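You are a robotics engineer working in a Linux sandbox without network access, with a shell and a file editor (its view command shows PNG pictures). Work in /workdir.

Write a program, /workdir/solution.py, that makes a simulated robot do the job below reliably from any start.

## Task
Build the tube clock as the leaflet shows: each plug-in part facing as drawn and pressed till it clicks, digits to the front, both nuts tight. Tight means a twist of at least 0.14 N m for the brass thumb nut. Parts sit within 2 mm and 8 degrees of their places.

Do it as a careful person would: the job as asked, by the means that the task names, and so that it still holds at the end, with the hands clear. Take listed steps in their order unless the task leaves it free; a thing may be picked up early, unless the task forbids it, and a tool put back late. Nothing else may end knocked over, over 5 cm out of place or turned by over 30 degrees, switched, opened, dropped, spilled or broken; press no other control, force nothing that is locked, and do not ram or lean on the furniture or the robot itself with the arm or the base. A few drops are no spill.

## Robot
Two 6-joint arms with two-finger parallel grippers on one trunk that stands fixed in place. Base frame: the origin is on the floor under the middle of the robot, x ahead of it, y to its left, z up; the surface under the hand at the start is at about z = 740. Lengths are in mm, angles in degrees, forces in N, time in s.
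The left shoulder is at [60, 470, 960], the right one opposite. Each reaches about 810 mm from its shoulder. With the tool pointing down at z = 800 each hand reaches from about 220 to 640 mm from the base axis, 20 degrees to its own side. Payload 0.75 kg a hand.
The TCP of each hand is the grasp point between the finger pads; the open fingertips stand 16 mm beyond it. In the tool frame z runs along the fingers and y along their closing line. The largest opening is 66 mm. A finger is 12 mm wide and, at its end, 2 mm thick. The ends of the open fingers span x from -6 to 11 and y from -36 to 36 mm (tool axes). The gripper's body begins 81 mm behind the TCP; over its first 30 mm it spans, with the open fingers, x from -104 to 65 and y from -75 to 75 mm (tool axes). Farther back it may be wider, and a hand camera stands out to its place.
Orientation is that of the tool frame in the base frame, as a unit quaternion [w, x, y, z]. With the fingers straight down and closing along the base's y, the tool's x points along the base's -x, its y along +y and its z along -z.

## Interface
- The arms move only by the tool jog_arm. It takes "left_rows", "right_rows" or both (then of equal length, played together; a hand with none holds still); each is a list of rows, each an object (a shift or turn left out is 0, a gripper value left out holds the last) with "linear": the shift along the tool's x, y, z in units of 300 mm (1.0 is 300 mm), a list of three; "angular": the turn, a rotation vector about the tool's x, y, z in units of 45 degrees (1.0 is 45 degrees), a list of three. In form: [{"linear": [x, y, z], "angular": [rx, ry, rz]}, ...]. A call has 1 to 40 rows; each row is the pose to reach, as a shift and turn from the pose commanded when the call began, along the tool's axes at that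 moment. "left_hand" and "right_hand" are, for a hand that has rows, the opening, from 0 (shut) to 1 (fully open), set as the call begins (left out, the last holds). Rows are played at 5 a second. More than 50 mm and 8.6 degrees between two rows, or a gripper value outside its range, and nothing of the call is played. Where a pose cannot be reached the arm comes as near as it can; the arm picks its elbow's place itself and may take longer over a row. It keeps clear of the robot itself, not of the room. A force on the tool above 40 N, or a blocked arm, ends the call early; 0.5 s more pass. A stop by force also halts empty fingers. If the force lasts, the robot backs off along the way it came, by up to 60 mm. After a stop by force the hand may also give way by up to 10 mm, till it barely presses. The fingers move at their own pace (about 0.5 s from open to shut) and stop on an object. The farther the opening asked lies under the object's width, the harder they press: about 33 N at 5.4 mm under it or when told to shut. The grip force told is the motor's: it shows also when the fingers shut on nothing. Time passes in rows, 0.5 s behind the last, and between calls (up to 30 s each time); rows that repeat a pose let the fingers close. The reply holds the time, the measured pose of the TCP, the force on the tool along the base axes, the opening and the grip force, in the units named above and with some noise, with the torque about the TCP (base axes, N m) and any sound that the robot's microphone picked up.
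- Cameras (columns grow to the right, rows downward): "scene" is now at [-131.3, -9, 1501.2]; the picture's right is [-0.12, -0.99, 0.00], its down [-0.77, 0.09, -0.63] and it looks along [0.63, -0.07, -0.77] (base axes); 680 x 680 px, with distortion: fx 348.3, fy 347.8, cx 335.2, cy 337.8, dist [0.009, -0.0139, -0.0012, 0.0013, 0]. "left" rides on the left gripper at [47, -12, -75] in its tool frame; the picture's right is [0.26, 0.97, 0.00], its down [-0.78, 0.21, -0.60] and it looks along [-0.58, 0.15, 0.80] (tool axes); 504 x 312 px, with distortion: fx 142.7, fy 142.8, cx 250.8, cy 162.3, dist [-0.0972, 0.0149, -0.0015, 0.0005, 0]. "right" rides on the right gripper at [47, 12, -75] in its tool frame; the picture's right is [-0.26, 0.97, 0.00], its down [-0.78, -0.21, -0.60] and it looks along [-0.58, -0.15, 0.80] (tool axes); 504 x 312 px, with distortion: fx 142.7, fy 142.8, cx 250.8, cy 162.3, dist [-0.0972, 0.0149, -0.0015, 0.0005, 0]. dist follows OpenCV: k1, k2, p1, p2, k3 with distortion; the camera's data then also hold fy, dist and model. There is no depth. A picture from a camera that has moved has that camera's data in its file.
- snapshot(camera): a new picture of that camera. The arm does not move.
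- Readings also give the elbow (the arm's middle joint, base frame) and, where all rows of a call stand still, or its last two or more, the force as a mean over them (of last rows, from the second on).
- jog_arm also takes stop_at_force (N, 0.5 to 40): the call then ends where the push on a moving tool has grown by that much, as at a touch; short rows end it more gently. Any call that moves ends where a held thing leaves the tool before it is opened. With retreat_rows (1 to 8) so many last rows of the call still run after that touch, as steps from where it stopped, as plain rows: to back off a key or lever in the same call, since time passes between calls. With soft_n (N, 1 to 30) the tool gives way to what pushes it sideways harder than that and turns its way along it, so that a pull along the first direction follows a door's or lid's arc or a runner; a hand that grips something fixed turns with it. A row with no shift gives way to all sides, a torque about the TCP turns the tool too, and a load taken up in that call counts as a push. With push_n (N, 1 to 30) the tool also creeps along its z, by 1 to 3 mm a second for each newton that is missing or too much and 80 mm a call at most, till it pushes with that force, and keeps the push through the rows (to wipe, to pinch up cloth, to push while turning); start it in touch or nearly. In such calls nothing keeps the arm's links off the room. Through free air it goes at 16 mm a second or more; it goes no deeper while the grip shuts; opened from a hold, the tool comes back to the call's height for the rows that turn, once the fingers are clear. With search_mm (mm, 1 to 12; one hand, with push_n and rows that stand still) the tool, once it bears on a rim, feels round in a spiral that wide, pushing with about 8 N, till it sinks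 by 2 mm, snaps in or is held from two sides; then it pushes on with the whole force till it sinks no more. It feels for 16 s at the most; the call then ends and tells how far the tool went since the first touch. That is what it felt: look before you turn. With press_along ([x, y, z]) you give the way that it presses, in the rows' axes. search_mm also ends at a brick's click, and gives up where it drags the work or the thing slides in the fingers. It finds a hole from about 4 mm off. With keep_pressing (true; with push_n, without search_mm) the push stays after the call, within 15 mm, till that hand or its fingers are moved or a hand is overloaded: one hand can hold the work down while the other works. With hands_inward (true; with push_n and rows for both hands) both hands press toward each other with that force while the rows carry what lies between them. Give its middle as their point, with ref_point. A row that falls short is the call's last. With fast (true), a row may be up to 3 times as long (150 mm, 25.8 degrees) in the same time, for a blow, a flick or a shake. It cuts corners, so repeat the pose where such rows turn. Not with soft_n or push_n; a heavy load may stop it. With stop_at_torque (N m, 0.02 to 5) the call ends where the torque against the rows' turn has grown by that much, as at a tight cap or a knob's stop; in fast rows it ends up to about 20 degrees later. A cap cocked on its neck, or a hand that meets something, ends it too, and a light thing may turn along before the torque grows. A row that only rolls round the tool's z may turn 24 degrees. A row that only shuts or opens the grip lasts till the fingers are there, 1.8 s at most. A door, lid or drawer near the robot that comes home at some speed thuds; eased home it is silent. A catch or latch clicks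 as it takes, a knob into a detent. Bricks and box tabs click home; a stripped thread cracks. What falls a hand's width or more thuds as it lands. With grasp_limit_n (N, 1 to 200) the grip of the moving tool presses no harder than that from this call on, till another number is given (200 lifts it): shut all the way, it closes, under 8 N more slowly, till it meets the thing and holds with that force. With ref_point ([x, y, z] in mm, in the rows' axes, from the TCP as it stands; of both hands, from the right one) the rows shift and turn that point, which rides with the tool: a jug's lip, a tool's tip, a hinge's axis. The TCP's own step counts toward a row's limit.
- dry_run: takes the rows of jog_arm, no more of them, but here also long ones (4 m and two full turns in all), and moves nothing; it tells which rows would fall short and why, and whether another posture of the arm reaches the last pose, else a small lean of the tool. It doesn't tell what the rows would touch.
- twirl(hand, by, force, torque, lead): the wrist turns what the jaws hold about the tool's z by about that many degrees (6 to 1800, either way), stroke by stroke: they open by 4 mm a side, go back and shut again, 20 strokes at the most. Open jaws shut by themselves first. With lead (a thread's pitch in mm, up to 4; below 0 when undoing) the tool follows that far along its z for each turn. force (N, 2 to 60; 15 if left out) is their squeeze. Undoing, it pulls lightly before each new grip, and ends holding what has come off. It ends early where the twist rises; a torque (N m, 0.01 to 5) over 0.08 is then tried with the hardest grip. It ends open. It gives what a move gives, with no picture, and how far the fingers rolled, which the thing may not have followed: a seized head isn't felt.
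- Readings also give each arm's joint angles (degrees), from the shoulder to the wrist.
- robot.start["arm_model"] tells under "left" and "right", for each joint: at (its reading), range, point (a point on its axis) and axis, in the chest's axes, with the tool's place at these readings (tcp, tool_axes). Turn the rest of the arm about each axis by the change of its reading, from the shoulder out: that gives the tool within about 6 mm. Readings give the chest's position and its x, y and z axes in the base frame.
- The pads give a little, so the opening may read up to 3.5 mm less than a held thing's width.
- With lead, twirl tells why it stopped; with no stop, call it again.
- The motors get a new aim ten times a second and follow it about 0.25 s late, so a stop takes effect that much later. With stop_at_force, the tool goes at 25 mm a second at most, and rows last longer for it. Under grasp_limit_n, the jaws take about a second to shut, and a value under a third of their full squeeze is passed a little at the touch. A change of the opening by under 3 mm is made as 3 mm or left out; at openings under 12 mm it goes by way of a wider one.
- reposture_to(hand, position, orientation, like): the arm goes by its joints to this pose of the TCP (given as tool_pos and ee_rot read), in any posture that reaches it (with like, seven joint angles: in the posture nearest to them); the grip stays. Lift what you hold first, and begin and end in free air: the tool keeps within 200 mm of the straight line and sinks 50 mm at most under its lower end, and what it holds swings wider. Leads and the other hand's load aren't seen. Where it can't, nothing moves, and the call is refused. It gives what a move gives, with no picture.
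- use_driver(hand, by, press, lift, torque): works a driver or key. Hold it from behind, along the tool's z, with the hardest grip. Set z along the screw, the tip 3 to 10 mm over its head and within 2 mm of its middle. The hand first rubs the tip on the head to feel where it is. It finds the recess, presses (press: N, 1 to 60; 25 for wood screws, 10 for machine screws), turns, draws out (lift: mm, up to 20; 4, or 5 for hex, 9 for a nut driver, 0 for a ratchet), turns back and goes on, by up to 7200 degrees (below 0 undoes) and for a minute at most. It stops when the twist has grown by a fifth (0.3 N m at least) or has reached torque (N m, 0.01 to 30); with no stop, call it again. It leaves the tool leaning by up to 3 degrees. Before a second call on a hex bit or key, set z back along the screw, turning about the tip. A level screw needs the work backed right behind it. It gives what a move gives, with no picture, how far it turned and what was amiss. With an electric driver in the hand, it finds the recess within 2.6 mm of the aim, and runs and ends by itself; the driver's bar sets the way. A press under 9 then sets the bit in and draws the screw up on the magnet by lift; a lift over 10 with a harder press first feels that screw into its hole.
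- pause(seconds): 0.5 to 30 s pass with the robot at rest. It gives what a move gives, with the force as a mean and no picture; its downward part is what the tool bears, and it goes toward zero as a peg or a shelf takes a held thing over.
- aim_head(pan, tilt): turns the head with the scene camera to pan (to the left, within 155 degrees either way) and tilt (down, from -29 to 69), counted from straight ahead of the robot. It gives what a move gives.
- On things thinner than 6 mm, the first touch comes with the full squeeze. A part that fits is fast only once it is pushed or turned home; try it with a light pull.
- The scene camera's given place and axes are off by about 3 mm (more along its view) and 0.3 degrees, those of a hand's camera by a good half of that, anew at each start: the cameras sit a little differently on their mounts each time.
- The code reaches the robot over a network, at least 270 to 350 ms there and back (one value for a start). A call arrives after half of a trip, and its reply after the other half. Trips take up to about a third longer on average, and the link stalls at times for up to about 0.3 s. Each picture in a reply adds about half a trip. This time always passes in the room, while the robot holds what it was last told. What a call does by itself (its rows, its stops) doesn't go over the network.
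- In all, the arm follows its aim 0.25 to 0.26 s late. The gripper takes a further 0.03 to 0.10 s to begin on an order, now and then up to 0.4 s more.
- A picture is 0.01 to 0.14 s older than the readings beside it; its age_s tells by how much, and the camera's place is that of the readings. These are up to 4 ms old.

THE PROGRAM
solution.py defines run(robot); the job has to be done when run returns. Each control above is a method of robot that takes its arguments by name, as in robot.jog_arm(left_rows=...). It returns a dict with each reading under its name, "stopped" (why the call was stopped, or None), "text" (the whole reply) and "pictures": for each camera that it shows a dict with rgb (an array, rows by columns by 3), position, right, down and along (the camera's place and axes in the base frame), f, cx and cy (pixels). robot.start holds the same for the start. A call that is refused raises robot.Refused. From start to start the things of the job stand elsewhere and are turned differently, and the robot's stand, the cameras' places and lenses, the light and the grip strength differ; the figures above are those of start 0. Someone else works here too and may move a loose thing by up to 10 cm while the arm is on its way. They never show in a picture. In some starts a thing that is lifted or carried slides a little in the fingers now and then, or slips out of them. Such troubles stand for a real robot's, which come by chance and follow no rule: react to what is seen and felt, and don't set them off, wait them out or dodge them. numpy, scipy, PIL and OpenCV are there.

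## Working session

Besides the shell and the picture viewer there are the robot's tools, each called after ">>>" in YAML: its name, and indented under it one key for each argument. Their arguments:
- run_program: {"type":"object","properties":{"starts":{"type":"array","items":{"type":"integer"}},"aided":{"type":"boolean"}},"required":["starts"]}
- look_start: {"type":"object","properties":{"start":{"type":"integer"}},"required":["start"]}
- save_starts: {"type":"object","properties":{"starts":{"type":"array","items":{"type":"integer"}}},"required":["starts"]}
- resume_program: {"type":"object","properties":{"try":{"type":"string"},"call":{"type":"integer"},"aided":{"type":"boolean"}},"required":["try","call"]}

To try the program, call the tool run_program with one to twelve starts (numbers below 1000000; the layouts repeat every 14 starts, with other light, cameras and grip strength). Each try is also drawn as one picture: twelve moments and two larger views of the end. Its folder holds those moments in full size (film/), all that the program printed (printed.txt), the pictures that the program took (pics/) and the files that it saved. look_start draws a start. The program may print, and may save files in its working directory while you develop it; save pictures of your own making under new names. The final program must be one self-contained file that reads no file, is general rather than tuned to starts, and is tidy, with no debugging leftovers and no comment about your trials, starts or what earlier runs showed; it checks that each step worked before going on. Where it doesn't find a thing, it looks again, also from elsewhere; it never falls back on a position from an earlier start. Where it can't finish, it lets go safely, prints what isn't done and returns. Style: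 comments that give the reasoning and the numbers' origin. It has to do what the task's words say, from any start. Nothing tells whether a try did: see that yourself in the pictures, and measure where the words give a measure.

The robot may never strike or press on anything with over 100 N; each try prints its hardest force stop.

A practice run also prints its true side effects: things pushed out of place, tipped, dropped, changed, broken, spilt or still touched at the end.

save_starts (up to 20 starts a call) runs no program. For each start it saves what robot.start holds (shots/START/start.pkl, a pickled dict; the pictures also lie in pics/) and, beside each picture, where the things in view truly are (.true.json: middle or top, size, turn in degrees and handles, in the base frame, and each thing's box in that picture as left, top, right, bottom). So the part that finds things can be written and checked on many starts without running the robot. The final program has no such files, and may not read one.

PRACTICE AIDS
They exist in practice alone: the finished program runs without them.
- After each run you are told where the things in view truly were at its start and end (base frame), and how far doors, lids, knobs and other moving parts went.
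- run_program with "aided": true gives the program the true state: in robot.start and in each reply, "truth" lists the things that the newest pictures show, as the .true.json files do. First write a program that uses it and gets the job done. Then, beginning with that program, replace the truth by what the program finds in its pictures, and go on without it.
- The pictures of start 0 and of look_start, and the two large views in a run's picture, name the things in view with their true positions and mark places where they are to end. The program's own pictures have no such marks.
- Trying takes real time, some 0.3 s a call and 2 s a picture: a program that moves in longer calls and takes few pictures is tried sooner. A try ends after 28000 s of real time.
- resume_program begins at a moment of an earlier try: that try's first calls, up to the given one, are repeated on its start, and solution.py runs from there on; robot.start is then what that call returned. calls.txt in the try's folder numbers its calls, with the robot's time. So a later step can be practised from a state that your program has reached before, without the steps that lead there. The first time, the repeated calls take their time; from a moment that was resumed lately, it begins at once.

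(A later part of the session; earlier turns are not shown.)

```bash
cd /workdir && cat runs/033_start8/out.txt | cut -c1-150 | sed -n '150,420p' | grep -v '^   base' | grep -v '^   loose' | head -210; cat runs/033_start8/printed.txt | tail -20
```

```text
   held #67 0.89 moved [0.0 0.0 0.0 0.0 0.0 0.0] err [4.8 0.0 -0.5] tilt 1
   held #68 0.55 moved [0.0 0.0 0.0 0.0 0.0 0.0] err [4.6 0.1 -0.6]
  lined [-0.1 -0.3 2.8 -0.1 -0.0 -0.0]
  enter True foot -2.29 [-0.6 -1.1 0.0 0.2 0.1] err [4.0 1.0 -0.9] tilt 1
   held #69 0.21 moved [0.0 0.0 0.0 0.0 0.0 0.0] err [5.9 -0.6 -1.0] tilt 1
  mounted #70 sleeve 0.52 [-0.7 0.1 -0.0 0.1 -0.0 -0.0] true err [5.2 -1.6 0.1]
>> sleeve: in place call 326 cpu 117
== sleeve call 326
  plan sleeve [580.3 21.4] 0.0 none
  plan sleeve [580.3 21.4] 0.0 left lean 35 roll 0 w 14 to [440.0 100.0] leeway 3.63 20.55
   table left -1.04 F [-5.4 4.8 3.6] miss [0.7 -0.7 -2.5] err [7.6 -1.8 -1.0]
   gripped #73 0.95 moved [-0.9 0.1 0.5 -0.0 0.0 0.0] tip 1.21 err [8.3 -3.3 -1.5]
  took sleeve open 12.5 grip 26.9 hold [12.9 0.1 16.5] call 343
  plan sleeve [441.4 99.2] -30.0 left lean -0 roll -0 w 14 to [310.1 58.6] leeway 17.51 28.45
   table left -1.3 F [-3.5 3.3 6.1] miss [0.4 0.8 -8.0] err [6.9 -1.4 -1.3]
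   gripped #76 0.95 moved [-0.8 -0.1 -0.0 0.0 -0.0 -0.0] tip 8.48 err [7.4 -1.0 -1.7]
  took sleeve open 12.5 grip 27.1 hold [2.9 -0.1 25.5] call 365
   held #77 0.81 moved [0.0 0.0 0.0 0.0 0.0 0.0] err [6.1 -1.7 -1.9] tilt 1
   held #78 0.61 moved [0.0 0.0 0.0 0.0 0.0 0.0] err [6.0 -1.1 -1.6]
  lined [-0.5 -0.1 3.3 -0.1 0.1 0.3]
  enter True foot -1.86 [0.5 0.5 0.1 -0.1 -0.3] err [7.2 -1.1 -1.7] tilt 1
   held #79 0.26 moved [0.0 0.0 0.0 0.0 0.0 0.0] err [6.8 -1.4 -2.0] tilt 1
  mounted #80 sleeve 0.27 [-0.3 -0.2 -0.7 0.0 0.1 0.0] true err [7.0 0.2 -0.1]
>> sleeve: in place call 381 cpu 123
== plate call 381
  plan plate [656.5 99.0] -85.14 left lean 34 roll -0 w 14 to [290.3 -36.9] leeway 1.43 27.68
   gripped #83 0.8 moved [0.3 -0.0 -0.1 -0.0 -0.1 -0.0] tip -3.44 err [6.8 -2.4 0.0] 0.2
  took plate open 12.9 grip 26.8 hold [-4.4 -30.5 22.4] call 395
   held #84 0.93 moved [-0.3 -0.0 0.0 0.1 -0.5 -0.3] err [5.3 -1.3 -0.5] 0.4 tilt 2
   held #85 0.87 moved [-0.0 -0.0 -0.0 -0.0 -0.1 0.0] err [5.5 -1.2 0.1] -0.2
  lined [0.2 0.6 3.2 0.1 -0.2 0.2]
   held #86 0.79 moved [-0.0 0.1 -0.0 -0.2 -0.4 0.1] err [5.5 -0.5 -0.2] -0.5
  enter False foot -0.29 [1.0 0.9 0.6 0.2 -0.1] err [5.5 -0.5 -0.2] -0.5
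   held #87 0.88 moved [-0.0 -0.0 0.0 -0.0 -0.0 -0.0] err [5.0 -0.5 -0.2] -0.5
   held #88 0.88 moved [0.0 -0.0 -0.0 0.0 0.0 0.0] err [5.2 -1.0 -0.3] 0.5
  lined [-0.2 0.2 3.3 0.0 -0.0 -0.0]
   held #89 0.8 moved [0.1 0.0 0.1 -0.3 0.2 0.1] err [5.8 -0.9 -0.5] -0.1 tilt 1
  enter True foot -4.66 [-0.5 -0.1 -0.5 0.6 0.3] err [5.8 -0.9 -0.5] -0.1 tilt 1
   held #90 0.85 moved [0.1 -0.0 -0.0 -0.2 0.1 0.1] err [5.6 -0.5 -0.7] -0.3
  mounted #91 plate 0.88 [-0.1 -0.2 -0.1 -0.2 0.1 0.2] true err [6.1 -1.3 -0.4] -0.6
>> plate: in place call 424 cpu 136
== nut call 424
  plan nut [588.6 -118.6] 0.0 right lean 25 roll 0 w 21.0 to [311.5 57.7] leeway 12.26 25.74
   table right 1.66 F [-7.0 -4.7 7.5] miss [3.3 1.2 -2.5] err [6.1 -3.0 1.7]
   gripped #94 0.86 moved [-0.4 -0.2 0.2 -0.0 -0.0 0.0] tip 2.49 err [6.7 -2.6 0.9]
  took nut open 19.1 grip 27.1 hold [9.6 -0.2 19.9] call 439
   held #95 0.71 moved [0.0 0.0 0.0 0.0 0.0 0.0] err [7.1 0.9 -1.1]
   held #96 0.69 moved [0.0 0.0 0.0 0.0 0.0 0.0] err [7.4 1.2 -1.1]
  lined [0.3 -0.4 2.7 -0.0 -0.3 -0.1]
  enter True foot -2.36 [-1.6 -0.6 0.0 0.3 0.0] err [6.6 1.9 -0.6]
   held #97 0.71 moved [0.0 0.0 0.0 0.0 0.0 0.0] err [7.2 1.0 -1.4]
  mounted #98 nut 0.83 [-0.8 0.2 -0.9 0.3 0.4 -0.0] true err [7.0 -0.4 0.2]
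>> nut: in place call 453 cpu 145
  nut open 19.1 [(784.0, -16.0), (740.0, -108.0)]
  nut open 19.1 [(784.0, 45.0), (740.0, -108.0)]
  nut open 19.1 [(783.0, 105.0), (740.0, -108.0)]
  nut open 19.1 [(782.0, 165.0), (740.0, -108.0)]
  nut open 19.1 [(782.0, -133.0), (740.0, -108.0)]
  nut open 19.1 [(781.0, -73.0), (740.0, -108.0)]
  nut open 19.1 [(780.0, -12.0), (740.0, -108.0)]
  nut open 19.1 [(780.0, 49.0), (740.0, -108.0)]
   call 537 stopped in row 10 (left hand): the torque grew by the amount asked; the commanded pose is  
== nut call 540
  plan nut [606.0 -204.9] 0.0 right lean 15 roll -0 w 21.0 to [278.8 -116.7] leeway 12.2 19.85
   table right 1.74 F [-1.5 1.0 2.2] miss [3.1 0.5 -2.4] err [5.0 -3.0 1.7]
   gripped #109 0.82 moved [-0.4 -0.0 0.1 -0.0 -0.0 0.0] tip 1.07 err [5.3 -2.9 1.5]
  took nut open 19.1 grip 26.9 hold [5.8 -0.0 19.2] call 556
   held #110 0.74 moved [0.0 0.0 0.0 0.0 0.0 0.0] err [6.1 0.9 -0.6] tilt 1
   held #111 0.69 moved [0.0 0.0 0.0 0.0 0.0 0.0] err [6.2 1.2 -0.9]
  lined [-0.2 -0.1 3.1 0.1 -0.0 0.1]
  enter True foot -2.89 [-0.8 -0.6 -0.2 0.2 -0.3] err [4.7 2.0 -0.6] tilt 1
   held #112 0.72 moved [-0.5 -0.4 -0.9 -0.1 -2.8 -0.0] err [6.8 0.6 0.4] tilt 1
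   held #113 0.76 moved [0.5 0.4 0.9 0.1 2.8 0.0] err [5.7 0.9 -0.9] tilt 1
   held #114 0.77 moved [0.0 0.0 0.0 0.0 0.0 0.0] err [6.2 0.8 -0.8] tilt 1
  lined [0.0 -0.0 2.1 -0.0 -0.0 -0.2]
  enter True foot -2.6 [-1.4 -0.8 0.1 0.2 -0.3] err [4.6 1.4 -0.9]
   held #115 0.72 moved [-0.5 -0.4 -0.8 -0.1 -2.8 -0.0] err [6.4 0.4 0.1]
  mounted #116 nut 0.74 [-1.8 -0.1 0.2 0.2 0.4 -0.0] true err [5.6 -1.5 1.1]
>> nut: in place call 581 cpu 169
  nut open 19.1 [(779.0, -18.0), (784.0, -74.0)]
  nut open 19.1 [(780.0, -18.0), (784.0, -14.0)]
  nut open 19.1 [(779.0, -18.0), (783.0, 46.0)]
  nut open 19.1 [(779.0, -17.0), (782.0, 105.0)]
  nut open 19.1 [(780.0, -17.0), (782.0, 165.0)]
  nut open 19.1 [(780.0, -16.0), (781.0, -136.0)]
  nut open 19.1 [(780.0, -15.0), (780.0, -76.0)]
  nut open 19.1 [(780.0, -15.0), (780.0, -17.0)]
   call 667 stopped in row 10 (right hand): the torque grew by the amount asked; the commanded pose is 
== tighten call 670
  nut open 19.5 [(780.0, -13.0), (780.0, -75.0)]
   T 0.07 spin -163.78 lag 1.64 F [0.7 0.7 0.2] other T -0.02 [1.5 0.4 0.3]
   T 0.08 spin -158.52 lag 1.38 F [-1.0 0.5 -0.4] other T 0.02 [0.2 0.4 -0.1]
   T 0.13 spin -154.04 lag 1.89 F [-0.1 0.8 0.5] other T 0.03 [-0.5 0.4 -0.3]
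   T 0.13 spin -148.82 lag 1.68 F [-0.5 0.9 0.2] other T 0.03 [0.6 1.2 0.3]
   T 0.05 spin -143.33 lag 1.19 F [-1.3 2.4 0.7] other T 0.0 [0.0 1.0 -0.1]
   T 0.06 spin -138.53 lag 1.38 F [1.1 -0.5 3.0] other T 0.0 [-0.2 0.9 -0.4]
   T 0.12 spin -134.31 lag 2.16 F [-0.7 2.8 0.4] other T 0.01 [0.4 0.3 0.2]
   T 0.12 spin -128.79 lag 1.64 F [1.4 0.4 -0.4] other T 0.02 [0.3 -0.3 0.1]
   T 0.11 spin -123.92 lag 1.77 F [-0.8 3.4 -0.2] other T -0.01 [-1.0 0.5 0.2]
   T 0.25 spin -119.41 lag 2.26 F [-0.7 1.2 0.2] other T 0.0 [0.8 0.3 0.4]
   T 0.13 spin -113.83 lag 1.68 F [-0.3 1.9 -0.4] other T 0.0 [0.0 0.6 0.3]
   T 0.14 spin -109.31 lag 2.16 F [1.8 0.9 -0.5] other T 0.01 [-0.5 0.1 0.0]
   T 0.13 spin -103.71 lag 1.57 F [0.5 1.6 0.1] other T 0.05 [0.0 1.1 0.8]
   T 0.06 spin -98.7 lag 1.56 F [0.7 -0.7 -0.1] other T 0.05 [0.1 -0.8 -0.5]
   T 0.16 spin -94.12 lag 1.98 F [-0.2 0.8 -0.1] other T 0.04 [-0.3 0.9 -0.3]
   T 0.21 spin -89.32 lag 2.18 F [2.1 -1.3 -0.1] other T 0.0 [-0.7 0.2 -0.1]
>> Trying again: the nut slips in the fingers. call 708 cpu 189
== recover call 708 last shot #126 last score 0.77
 line 2074, in run  line 2078, in main  line 1953, in finish  line 1923, in build  line 1904, in tighten
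survey #127 base err [6.2 -0.8 0.0] 0.4  rack err [7.8 3.7 0.0] 0.3
== tighten call 717
  nut open 19.5 [(780.0, -40.0), (780.0, -74.0)]
   T 0.11 spin -163.6 lag 1.42 F [-1.3 1.1 0.4] other T 0.01 [-0.5 0.6 0.1]
   T 0.05 spin -158.33 lag 1.16 F [0.9 -1.6 0.2] other T 0.02 [-0.3 1.0 0.2]
   T 0.15 spin -153.82 lag 1.65 F [1.4 -2.0 0.4] other T -0.01 [0.6 0.1 -0.4]
   T 0.17 spin -149.31 lag 2.13 F [-0.5 0.8 -0.7] other T -0.01 [-0.5 0.9 0.2]
   T 0.23 spin -144.52 lag 2.35 F [0.9 0.7 0.0] other T 0.0 [-0.6 0.3 0.3]
   T 0.17 spin -139.25 lag 2.07 F [0.6 0.0 -0.2] other T 0.02 [-0.4 2.0 0.0]
   T 0.1 spin -133.7 lag 1.52 F [0.9 0.2 0.8] other T -0.02 [0.3 0.1 -0.2]
   T 0.1 spin -128.49 lag 1.32 F [0.4 1.3 0.2] other T 0.03 [-0.7 1.1 -0.4]
   T 0.1 spin -123.82 lag 1.65 F [0.4 0.9 0.3] other T 0.01 [0.0 0.1 -0.2]
   T 0.14 spin -118.81 lag 1.64 F [-0.1 0.7 0.2] other T 0.04 [0.5 0.3 -0.3]
   T 0.2 spin -114.44 lag 2.26 F [1.8 -2.3 1.9] other T -0.07 [-0.9 0.1 0.9]
   T 0.18 spin -108.94 lag 1.76 F [0.1 0.2 -0.5] other T 0.04 [-0.6 0.2 -0.7]
   T 0.17 spin -104.14 lag 1.96 F [0.4 1.3 -0.3] other T 0.0 [-0.6 0.3 0.2]
   T 0.13 spin -98.92 lag 1.75 F [0.8 1.4 -0.4] other T -0.02 [-0.7 0.3 -0.1]
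   T 0.04 spin -93.3 lag 1.13 F [-1.5 2.5 0.9] other T 0.06 [-0.7 0.3 0.4]
   T 0.15 spin -89.11 lag 1.94 F [-0.8 2.2 -0.8] other T -0.05 [-0.5 1.5 -0.1]
>> nut: tight at 0.20 N m call 753 cpu 193
== tighten call 753
  nut open 19.1 [(779.0, -45.0), (780.0, -74.0)]
   T 0.12 spin 87.31 lag 1.03 F [0.0 -0.5 0.3] other T -0.01 [0.3 -1.0 -0.3]
   T 0.15 spin 91.42 lag 1.92 F [0.6 0.9 2.9] other T 0.07 [0.5 0.4 -0.1]
   T 0.19 spin 96.54 lag 1.81 F [-0.5 -1.1 -1.6] other T 0.02 [0.1 -0.4 0.5]
   T 0.24 spin 101.09 lag 2.25 F [-0.1 -0.1 0.5] other T 0.0 [0.9 1.2 0.2]
   T 0.22 spin 106.44 lag 1.91 F [-1.3 -2.2 0.1] other T 0.01 [0.1 0.4 0.4]
   T 0.21 spin 111.93 lag 1.41 F [-1.7 -2.7 -0.8] other T 0.05 [0.4 1.3 0.8]
   T 0.14 spin 116.52 lag 1.82 F [-2.0 -1.8 -0.1] other T 0.03 [1.1 1.3 0.0]
   T 0.07 spin 121.7 lag 1.65 F [-0.8 -2.1 0.0] other T 0.06 [0.8 1.0 -0.3]
   T 0.05 spin 127.3 lag 1.04 F [-0.9 -1.6 1.0] other T 0.09 [1.8 0.9 0.4]
   T 0.11 spin 131.61 lag 1.73 F [-1.2 -0.5 -0.1] other T 0.11 [0.7 0.1 0.0]
   T 0.14 spin 136.29 lag 2.06 F [-2.2 -2.4 -0.2] other T 0.07 [0.7 1.2 -0.3]
   T 0.25 spin 141.03 lag 2.31 F [-1.3 -0.5 -0.5] other T 0.0 [1.1 0.7 -1.3]
   T 0.12 spin 146.6 lag 1.74 F [-1.0 -0.4 -0.2] other T 0.04 [0.9 -0.1 0.2]
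   T 0.14 spin 151.81 lag 1.53 F [-0.5 -0.3 0.0] other T 0.05 [0.6 -0.1 0.0]
   T 0.11 spin 157.11 lag 1.23 F [-1.2 0.6 0.1] other T 0.08 [1.2 0.0 -1.1]
   T 0.06 spin 162.04 lag 1.31 F [-1.3 -1.9 -0.3] other T 0.11 [1.2 0.4 1.1]
>> nut: tight at 0.23 N m call 791 cpu 195
== tube call 791
   rack #132 0.74 0.93 err [7.5 -1.7 0.9] -0.2 z 0.9
   rack #133 0.75 0.95 err [8.0 -1.7 1.0] -0.2 z 1.04
   rack #134 0.73 0.93 err [7.5 -1.8 1.0] -0.1 z 0.97
  face #134 0.87 err [7.2 -1.5 1.0] -0.3
  plan tube [410.2 257.5] -80.27 left lean -0 roll -0 w 19.0 to [298.2 41.7] leeway 42.04 30.8
   gripped #137 0.83 moved [-0.3 -0.3 0.0 -0.0 0.0 1.6] tip 44.83 err [6.6 -0.5 0.9] -1.8
  took tube open 17.2 grip 27.1 hold [3.3 -0.3 61.8] call 814
   held #138 0.63 moved [0.0 0.0 0.0 0.0 0.0 0.0] err [6.5 -0.4 0.8] -1.7
   held #139 0.52 moved [0.0 0.0 0.0 0.0 0.0 0.0] err [6.5 -0.7 0.6] -2.2
  lined [-0.3 0.4 2.6 0.0 -0.0 0.0]
  enter True foot -4.59 [0.2 0.8 0.0 0.0 0.0] err [7.1 -0.5 1.2] -2.3
   press 9.0 F [-1.6 1.0 8.7] moved [-0.1 0.9 -3.7] z 20.2
   HEARD snap 826
   press 16.0 F [1.4 -2.4 20.3] moved [-0.0 0.2 -1.0] z 19.2
  mounted #140 tube 0.49 [1.4 1.2 4.0 0.2 0.1 -3.1] true err [7.3 -1.2 -0.9] -1.4
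>> tube: in place call 831 cpu 202
== tube call 831
   rack #141 0.75 0.93 err [8.1 -1.8 0.7] -0.1 z 0.71
   rack #142 0.78 0.93 err [8.1 -1.9 0.5] -0.1 z 0.54
   rack #143 0.79 0.97 err [8.3 -0.4 0.6] -0.1 z 0.59
  face #143 0.95 err [8.1 0.4 0.6] 1.1
  plan tube [423.1 303.4] -117.9 left lean -0 roll -0 w 19.0 to [299.0 17.9] leeway 41.85 26.98
   gripped #146 0.79 moved [0.1 0.3 -0.0 -0.0 0.0 1.1] tip 44.25 err [8.0 -1.2 0.6] -0.0 tilt 1
  took tube open 17.2 grip 26.9 hold [3.2 0.3 61.3] call 856
   held #147 0.7 moved [0.0 0.0 0.0 0.0 0.0 0.0] err [6.6 -0.4 -0.2] -0.4 tilt 1
   held #148 0.62 moved [0.0 0.0 0.0 0.0 0.0 0.0] err [6.2 -0.6 -0.0] -0.3 tilt 1
  lined [0.3 -0.0 3.5 0.1 -0.0 0.1]
  enter True foot -3.05 [0.8 0.3 0.2 -0.1 0.1] err [7.8 -0.6 0.2] -0.3 tilt 1
   press 9.0 F [1.2 -0.9 5.8] moved [0.5 1.3 -3.9] z 19.6
   HEARD snap 867
   press 16.0 F [2.2 -3.9 17.0] moved [0.2 0.1 -1.3] z 18.2
  mounted #149 tube 0.47 [2.4 0.2 1.1 0.1 -0.0 -3.0] true err [6.3 -0.8 -0.5] -0.5
>> tube: in place call 872 cpu 207
== tube call 872
   rack #150 0.77 0.94 err [7.8 -1.5 0.7] -0.1 z 0.68
   rack #151 0.74 0.97 err [7.9 -1.6 0.6] -0.2 z 0.64
   rack #152 0.84 0.89 err [8.3 -1.0 0.6] -0.1 z 0.6
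  face #152 0.92 err [8.1 -0.8 0.6] 0.2
  plan tube [435.1 347.2] -96.8 left lean -0 roll -0 w 19.0 to [293.9 -16.5] leeway 40.95 21.05
   gripped #155 0.86 moved [0.0 -0.3 -0.0 -0.0 -0.0 -0.2] tip 45.44 err [8.1 -0.6 0.4] 0.3
  took tube open 17.6 grip 27.1 hold [3.1 -0.3 62.5] call 894
   held #156 0.7 moved [0.0 0.0 0.0 0.0 0.0 0.0] err [6.3 -0.5 -0.5] -0.0
   held #157 0.53 moved [0.0 0.0 0.0 0.0 0.0 0.0] err [6.0 -0.1 -0.2] 0.5
  lined [-0.4 0.0 1.6 0.0 0.0 -0.0]
  enter True foot -4.2 [-1.1 -0.2 0.0 0.2 -0.0] err [7.0 -0.3 -0.5] 0.6
   press 9.0 F [2.5 -5.5 8.2] moved [-0.2 1.2 -3.5] z 18.7
   HEARD snap 908
   press 16.0 F [0.0 -0.2 16.2] moved [0.3 -0.1 -1.1] z 17.6
chip: in place
red module: in place
blue module: in place
buzzer: in place
sleeve: in place
sleeve: in place
plate: in place
nut: in place
nut: in place
Trying again: the nut slips in the fingers.
nut: tight at 0.20 N m
nut: tight at 0.23 N m
tube: in place
tube: in place
tube: in place
tube: in place
tube: in place
tube: in place
The clock is built.
```

```bash
cd /workdir && grep -h -E "LAND|seen|press|HEARD|gripped" runs/039_start7/out.txt | cut -c1-140 | grep -v "press 4.0" | head -90
```

```text
   gripped #10 0.82 moved [0.1 0.0 -0.1 -0.0 0.0 0.2] tip 20.65 err [-0.8 0.9 0.1] 0.2
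   gripped #25 0.77 moved [0.3 -0.0 0.1 0.3 -0.0 -0.8] tip 5.25 err [-3.2 -1.7 -1.9] 0.8 tilt 1
LAND chip (0, 2.5) 1 depth 0.94 0 [1.1 1.1] [1.1 1.1 -0.0 -0.2 -0.1] tip 25.31
   seen [0.6 0.9 0.1 -0.2 -0.2] 20.01 [(21.0, 1)]
LAND chip (0, 0) 9 depth 2.2 3.03 [0.3 -0.4] [0.6 -0.4 0.1 -0.1 -0.1] tip 23.22
   seen [-0.3 -0.2 0.1 -0.3 0.1] 18.21 [(19.0, 1)]
LAND chip (0, 0) 9 depth 2.25 3.13 [0.2 -0.2] [0.8 -0.6 -0.1 -0.1 0.1] tip 23.12
LAND chip (0, -2.5) 2 depth 0.78 0 [0.4 -1.9] [0.4 -1.9 0.0 -0.1 -0.1] tip 25.47
LAND chip (0, 0) 5 depth 2.59 3.71 [-0.4 0.5] [-0.0 0.4 0.2 -0.1 -0.1] tip 22.54
LAND chip (0.7, 0) 3 depth 0.85 2.29 [-0.0 -0.0] [1.3 -0.9 -0.1 0.1 0.2] tip 23.96
LAND chip (-0.7, 0) 4 depth 1.15 1.56 [-1.2 0.3] [-1.0 0.1 0.1 -0.0 -0.0] tip 24.69
LAND chip (0, 0.7) 4 depth 1.93 3.33 [-0.3 -0.2] [0.8 -0.4 0.1 -0.3 0.3] tip 22.93
LAND chip (0, -0.7) 8 depth 0.13 1.99 [-0.1 1.0] [1.3 -0.1 -0.2 -0.2 -0.3] tip 24.27
LAND chip (0, 0) 1 depth 2.09 3.23 [-0.4 0.2] [0.7 -0.2 0.1 -0.3 -0.1] tip 23.03
   seen [0.1 -0.3 0.1 -0.3 0.6] 17.86 [(19.0, 1)]
   press 8.0 F [1.0 2.7 10.5] moved [0.1 -0.1 -0.8] None
   HEARD snap 194
   press 15.0 F [2.9 5.3 14.2] moved [-0.1 -0.0 -1.0] None
   gripped #36 0.83 moved [-0.2 -0.2 0.0 -0.0 0.0 -0.2] tip 3.93 err [-3.2 -1.0 -2.0] 0.1
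LAND red module (0, 2.5) 2 depth 1.54 0 [0.5 2.5] [0.5 2.5 -0.0 -0.2 -0.0] tip 23.41
   seen [1.1 2.5 -0.1 -0.5 -0.1] 19.74 [(21.0, 0)]
LAND red module (0, 0) 1 depth 2.48 3.46 [0.7 -0.5] [1.1 -0.6 -0.1 -0.3 0.1] tip 21.5
   seen [-0.9 0.5 -0.1 -0.3 0.5] 17.65 [(19.0, 0)]
LAND red module (0, 0) 3 depth 3.53 3.72 [0.4 -0.6] [0.4 -0.7 -0.3 -0.3 0.0] tip 21.24
LAND red module (0, -2.5) 2 depth 1.81 0 [0.1 -3.0] [0.1 -3.0 -0.2 -0.2 0.1] tip 23.15
LAND red module (0, 0) 5 depth 2.51 3.73 [-0.3 -0.6] [0.4 -0.6 -0.1 0.1 0.2] tip 21.19
LAND red module (0.7, 0) 5 depth 2.74 3.79 [0.8 -0.6] [0.7 -0.8 -0.1 -0.0 -0.3] tip 21.15
LAND red module (-0.7, 0) 0 depth 1.44 2.86 [-0.1 -0.6] [0.6 -1.1 -0.2 0.1 -0.0] tip 22.07
LAND red module (0, 0.7) 7 depth 3.56 3.73 [-0.4 0.3] [-0.5 0.3 -0.1 -0.1 -0.0] tip 21.21
LAND red module (0, -0.7) 2 depth 2.04 2.96 [0.1 -0.6] [0.7 -1.2 -0.1 -0.3 0.1] tip 22.0
LAND red module (0, 0) 3 depth 2.37 3.27 [-0.3 -0.0] [-0.1 -0.0 0.1 0.1 0.1] tip 21.65
   seen [-0.4 0.1 0.1 0.0 0.2] 17.89 [(19.0, 0)]
   press 8.0 F [0.6 2.2 12.7] moved [-0.4 -0.9 -0.8] None
   press 15.0 F [2.4 3.1 18.9] moved [-0.2 -0.1 -0.2] None
   HEARD snap 308
   press 21.0 F [1.6 5.2 23.7] moved [-0.0 0.3 -0.8] None
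```

```bash
cd /workdir && for d in runs/03[0-9]_start*; do awk -v d=$d '/^== /{step=$2} /   held /{ if ($0 ~ /tilt ([4-9]|[1-9][0-9])/) print d, step, $0}' $d/out.txt; done | cut -c1-150 | head -60; grep -l "left the tool" runs/*/out.txt; grep -h "left the tool" runs/*/out.txt | cut -c1-200
```

```text
runs/032_start1 plate    held #81 0.73 moved [-2.7 -0.2 -1.0 -1.2 -6.5 -0.6] err [-2.7 0.1 -1.3] 0.1 tilt 14
runs/032_start1 plate    held #82 0.84 moved [0.3 0.2 -1.2 0.1 -4.9 0.9] err [-3.5 0.3 0.1] 0.5 tilt 5
runs/032_start2 chip    held #32 0.84 moved [0.1 0.0 -0.4 0.2 0.7 -0.2] err [2.3 3.0 -0.6] 0.3 tilt 7
runs/032_start2 chip    held #33 0.82 moved [-0.4 -0.5 0.2 0.3 -0.1 -0.3] err [2.8 3.6 -1.0] -0.4 tilt 7
runs/032_start2 chip    held #34 0.83 moved [0.8 0.6 -0.4 -0.2 0.7 0.2] err [2.7 2.3 -0.9] -0.2 tilt 6
runs/032_start2 chip    held #35 0.78 moved [-1.3 -0.4 -0.5 -0.3 -1.1 0.1] err [3.0 4.1 -3.2] -1.1 tilt 5
runs/032_start2 chip    held #36 0.82 moved [-0.2 0.1 0.4 -0.1 -0.4 0.0] err [2.5 2.3 -0.1] -0.6 tilt 5
runs/032_start2 sleeve    held #72 0.84 moved [0.6 -0.2 -0.1 -0.0 1.1 -0.1] err [2.8 2.1 -1.5] tilt 5
runs/032_start2 sleeve    held #73 0.79 moved [-0.1 -0.0 -0.1 -0.0 -0.2 0.0] err [2.7 2.3 -1.4] tilt 4
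runs/032_start2 sleeve    held #75 0.78 moved [-0.2 0.1 0.1 0.0 0.0 -0.1] err [2.4 2.8 -1.2] tilt 4
runs/032_start3 chip    held #28 0.86 moved [0.1 0.1 -0.2 0.1 0.3 -0.1] err [2.6 2.2 -0.5] -0.4 tilt 5
runs/032_start3 chip    held #29 0.88 moved [-0.0 0.1 0.0 0.1 0.4 -0.0] err [3.0 2.2 -0.8] -0.3 tilt 5
runs/032_start3 chip    held #30 0.85 moved [-0.1 -0.0 0.1 -0.0 -0.3 -0.0] err [2.9 2.9 -0.9] -0.3 tilt 4
runs/032_start3 red    held #38 0.85 moved [-0.3 -0.0 -0.1 0.2 0.2 -0.2] err [2.5 2.5 -0.8] 0.0 tilt 6
runs/032_start3 red    held #39 0.83 moved [-0.1 -0.1 -0.1 0.2 0.0 -0.1] err [2.8 2.8 -0.6] 0.2 tilt 6
runs/032_start3 red    held #40 0.84 moved [-0.2 0.1 0.0 -0.0 -0.3 0.0] err [2.2 2.3 -0.9] 0.0 tilt 5
runs/032_start4 sleeve    held #59 0.65 moved [1.0 -0.1 -0.2 -0.1 0.5 0.1] err [-0.8 0.9 0.2] tilt 7
runs/032_start4 plate    held #64 0.62 moved [-0.8 0.5 -0.0 0.7 -1.8 -0.1] err [0.2 1.1 3.0] 0.3 tilt 4
runs/032_start4 plate    held #65 0.68 moved [-0.1 -0.3 -0.1 -0.1 -0.4 -0.0] err [-0.4 0.7 2.9] -0.4 tilt 7
runs/032_start4 plate    held #66 0.73 moved [-0.1 0.0 0.0 -0.1 -0.0 0.0] err [0.1 1.1 3.1] 0.2 tilt 7
runs/032_start4 plate    held #67 0.88 moved [0.9 -0.2 1.6 -0.1 3.8 0.1] err [-0.6 0.7 0.2] 0.2 tilt 4
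runs/032_start4 nut    held #90 0.89 moved [0.5 0.1 -0.0 0.0 1.1 -0.1] err [-0.5 1.8 -0.6] tilt 6
runs/032_start5 plate    held #69 0.81 moved [0.2 -0.0 0.4 -0.0 0.6 -0.1] err [7.3 1.6 2.3] -0.3 tilt 8
runs/032_start5 plate    held #70 0.81 moved [-0.4 0.1 -0.7 0.2 -2.7 -0.0] err [7.2 1.6 1.9] -0.4 tilt 4
runs/032_start5 plate    held #71 0.89 moved [-1.3 -0.3 -2.1 0.7 -7.0 0.6] err [7.1 1.6 0.8] -0.6 tilt 7
runs/033_start1 blue    held #48 0.61 moved [0.0 0.0 0.0 0.0 0.0 0.0] err [-3.1 -1.9 -3.1] 0.1 tilt 4
runs/033_start1 plate    held #94 0.81 moved [-0.5 0.1 -0.6 -1.4 -4.6 1.1] err [-3.7 0.4 -0.8] 0.0 tilt 6
runs/033_start2 chip    held #31 0.82 moved [0.0 0.0 0.0 0.0 0.0 0.0] err [2.2 4.0 -2.2] -0.2 tilt 6
runs/033_start2 chip    held #32 0.8 moved [0.0 0.0 0.0 0.0 0.0 0.0] err [2.2 3.5 -2.2] -0.2 tilt 6
runs/033_start2 chip    held #33 0.81 moved [0.0 0.0 0.0 0.0 0.0 0.0] err [2.9 3.1 -2.5] -0.0 tilt 6
runs/033_start3 plate    held #88 0.9 moved [-0.5 0.0 -5.0 -0.4 -13.8 -0.2] err [1.9 2.3 -0.0] 0.0 tilt 15
runs/033_start5 blue    held #62 0.94 moved [0.0 0.0 0.0 0.0 0.0 0.0] err [7.6 1.5 -2.3] -0.5 tilt 4
runs/033_start5 blue    held #63 0.94 moved [0.0 0.0 0.0 0.0 0.0 0.0] err [7.5 1.9 -2.4] -0.4 tilt 4
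runs/033_start5 blue    held #64 0.94 moved [0.0 0.0 0.0 0.0 0.0 0.0] err [6.8 2.0 -2.1] -1.1 tilt 4
runs/033_start5 blue    held #65 0.94 moved [0.0 0.0 0.0 0.0 0.0 0.0] err [6.9 2.3 -2.3] -0.5 tilt 6
runs/033_start5 blue    held #66 0.93 moved [0.0 0.0 0.0 0.0 0.0 0.0] err [7.2 1.5 -2.4] -0.5 tilt 7
runs/033_start5 blue    held #67 0.94 moved [0.0 0.0 0.0 0.0 0.0 0.0] err [6.9 2.0 -2.7] -1.3 tilt 8
runs/033_start5 blue    held #68 0.93 moved [0.0 0.0 0.0 0.0 0.0 0.0] err [7.2 2.4 -2.2] -0.3 tilt 4
runs/033_start5 blue    held #69 0.94 moved [0.0 0.0 0.0 0.0 0.0 0.0] err [7.2 2.3 -2.3] -0.4 tilt 4
runs/033_start5 blue    held #70 0.94 moved [0.0 0.0 0.0 0.0 0.0 0.0] err [7.4 2.2 -2.3] -1.1 tilt 4
runs/033_start5 blue    held #71 0.94 moved [0.0 0.0 0.0 0.0 0.0 0.0] err [6.7 2.1 -2.2] -0.8 tilt 5
runs/033_start5 blue    held #72 0.94 moved [0.0 0.0 0.0 0.0 0.0 0.0] err [7.4 2.2 -2.3] -0.2 tilt 5
runs/033_start5 blue    held #73 0.94 moved [0.0 0.0 0.0 0.0 0.0 0.0] err [7.1 2.3 -2.2] -0.2 tilt 4
runs/033_start6 sleeve    held #72 0.85 moved [2.4 -0.3 -0.8 -0.1 0.6 -0.0] err [-1.3 -0.6 -2.0] tilt 19
runs/033_start6 sleeve    held #73 0.85 moved [-0.7 0.2 0.5 0.1 0.5 -0.1] err [-0.6 0.5 -1.6] tilt 13
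runs/033_start6 nut    held #118 0.76 moved [0.0 0.0 0.0 0.0 0.0 0.0] err [-0.8 2.1 -0.7] tilt 6
runs/033_start6 nut    held #119 0.68 moved [0.0 0.0 0.0 0.0 0.0 0.0] err [-0.4 1.6 -0.7] tilt 6
runs/033_start7 blue    held #72 0.79 moved [0.0 0.0 0.0 0.0 0.0 0.0] err [-1.7 2.5 -2.2] 0.3 tilt 7
runs/033_start7 blue    held #73 0.81 moved [0.0 0.0 0.0 0.0 0.0 0.0] err [-1.6 2.6 -2.1] 0.0 tilt 7
runs/033_start7 plate    held #126 0.88 moved [-2.5 -0.1 -4.2 -1.8 -14.8 1.0] err [-2.0 1.2 -0.7] 0.2 tilt 16
runs/033_start7 plate    held #127 0.85 moved [-1.4 -0.4 -9.0 -0.1 -31.1 1.1] err [-2.0 1.5 -0.4] -0.3 tilt 30
runs/033_start9 chip    held #28 0.86 moved [0.0 0.0 0.0 0.0 0.0 0.0] err [-0.5 1.5 -2.1] -0.2 tilt 6
runs/033_start9 chip    held #29 0.79 moved [0.0 0.0 0.0 0.0 0.0 0.0] err [-0.7 1.2 -2.2] -0.2 tilt 6
runs/033_start9 chip    held #30 0.76 moved [-1.1 -0.0 0.5 0.2 0.8 -0.1] err [-0.7 0.5 -2.7] 0.2 tilt 6
runs/033_start9 chip    held #31 0.81 moved [0.9 0.2 -2.4 -0.1 0.8 0.1] err [0.1 1.5 -1.3] 0.5 tilt 4
runs/033_start9 chip    held #32 0.43 moved [0.0 0.0 0.0 0.0 0.0 0.0] err [0.2 1.4 -1.3] -0.3 tilt 5
runs/033_start9 chip    held #33 0.76 moved [0.2 -0.2 1.9 -0.1 -1.6 0.0] err [0.2 1.8 -3.1] 0.2 tilt 6
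runs/033_start9 chip    held #34 0.74 moved [0.0 0.0 0.0 0.0 0.0 0.0] err [0.6 1.6 -2.9] -0.2 tilt 6
runs/033_start9 chip    held #46 0.84 moved [0.0 0.0 0.0 0.0 0.0 0.0] err [-0.5 0.8 -1.7] 0.8 tilt 4
runs/033_start9 chip    held #47 0.75 moved [0.0 0.0 0.0 0.0 0.0 0.0] err [-0.1 1.4 -1.3] 0.8 tilt 4
runs/039_start3/out.txt
   call 30 stopped in row 5 (left hand): the held thing left the tool; the commanded pose is now the  
```

```bash
cd /workdir && cat dev/l2.py dev/t2.py dev/view.py; cat runs/033_start8/calls.txt | sed -n '1,5p;666,672p' | cut -c1-200; ls runs/033_start8/pics | head -5
```

```text
from common import *
ims=[]
for run,idx in (('033_start5',(43,46,51,54,57,58)),('033_start7',(40,41)),('033_start3',(47,48))):
    S=shots(run); k=KINDS['blue module']
    import re; txt=open(f'/workdir/runs/{run}/out.txt').read()
    if run!='033_start5': idx=[int(a) for a in re.findall(r'loose #(\d+) blue',txt)][:2]
    else: idx=list(idx[:2])+[int(a) for a in re.findall(r'loose #(\d+) blue',txt)][:2]
    for i in idx:
        d=S[i]; d['lens'].blur=d['blur']; sh=shot_of(d); t=true(d,'blue module')[0]; F=level(*t['centre'][:2],740,t['yaw'])
        out=[]
        for y in (270,180,90,0):
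            sc,st=spot(sh,k.solids,F@level(0,0,0,y),12); m=fit(sh,k.solids,st,(4,4,*ON_TABLE,8),(2,1,0)); out.append('%.2f/%.2f'%(sc,m.score))
        print(run,i,out,d['blur']); m=Match(sh,k.solids,m.frame); ims+=trio(m,5)
sheet(ims,6,'/workdir/v/a.png')
from common import *
import re
ims=[]
for run in ('033_start1','033_start3','033_start6','033_start8'):
    S=shots(run); idx=[i for i,d in enumerate(S) if d['tag']=='face_tube']; txt=open(f'/workdir/runs/{run}/out.txt').read()
    out=[]
    for g in range(0,len(idx),3):
        pass
    for m in re.finditer(r'face #(\d+) ([\d.]+) err \[(\S+) (\S+) (\S+)\] (\S+)\n  plan tube \[(\S+) (\S+)\] (\S+)',txt):
        n=int(m[1]); x,y,yaw=float(m[7]),float(m[8]),float(m[9])-float(m[6]); row=[]
        for i in (n-2,n-1,n):
            d=S[i]
            if d['tag']!='face_tube': continue
            d['lens'].blur=d['blur']; sh=shot_of(d); F=level(x,y,745,yaw)
            mm=fit(sh,TUBE,F,(1.5,1.5,*ON_TABLE,15),(1,0,0)); row.append('%.1f(%.2f,%.1f)'%(wrap(yaw_of(mm.frame)-yaw),mm.score,np.linalg.inv(mm.sure)[5,5]**.5))
            if abs(float(m[6]))>5: ims+=trio(Match(sh,TUBE,mm.frame),4)[:2]
        print(run,n,m[6],*row)
sheet(ims,6,'/workdir/v/a.png')
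import sys; sys.path.insert(0,'/workdir/dev')
import numpy as np, cv2, pickle
from PIL import Image, ImageDraw
def load(run):
    import glob
    d=glob.glob(f'/workdir/runs/{run}*')[0]
    S=pickle.load(open(d+'/log.pkl','rb'))
    if S and 'rgb' not in S[0]:
        import os
        F=sorted([f for f in glob.glob(d+'/pics/*.png') if not os.path.basename(f).startswith('000')],key=lambda f:int(os.path.basename(f).split('_')[0]))
        if len(F)!=len(S): print('pics',len(F),'log',len(S))
        S=[Lazy(s,file=f) for s,f in zip(S,F[len(F)-len(S):] if len(F)-len(S) in (1,3) and 0 else F)]
    return S
class Lazy(dict):
    def __missing__(self,k):
        if k=='rgb': return np.array(Image.open(self['file']).convert('RGB'))
        raise KeyError(k)
def sheet(ims,cols,fn,labels=None):
    w=max(i.shape[1] for i in ims); h=max(i.shape[0] for i in ims); rows=-(-len(ims)//cols)
    W=np.zeros((rows*h,cols*w,3),np.uint8)
    for k,i in enumerate(ims):
        i=np.ascontiguousarray(np.clip(i,0,255).astype(np.uint8))
        if i.ndim==2: i=np.dstack([i]*3)
        if labels: cv2.putText(i,str(labels[k]),(3,14),0,.45,(255,0,255),1)
        W[k//cols*h:k//cols*h+i.shape[0],k%cols*w:k%cols*w+i.shape[1]]=i
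    Image.fromarray(W).save(fn)
def up(im,k): return cv2.resize(im,None,fx=k,fy=k,interpolation=cv2.INTER_CUBIC)
1 4.9 s jog_arm
2 8.4 s jog_arm
3 8.8 s snapshot
4 31.9 s jog_arm
5 36.2 s jog_arm
666 1701.4 s jog_arm
667 1705.2 s jog_arm
668 1706.9 s jog_arm
669 1708.4 s jog_arm
670 1711.1 s jog_arm
671 1712.5 s jog_arm
672 1717.7 s jog_arm
000_left.json
000_left.png
000_right.json
000_right.png
000_scene.json
```

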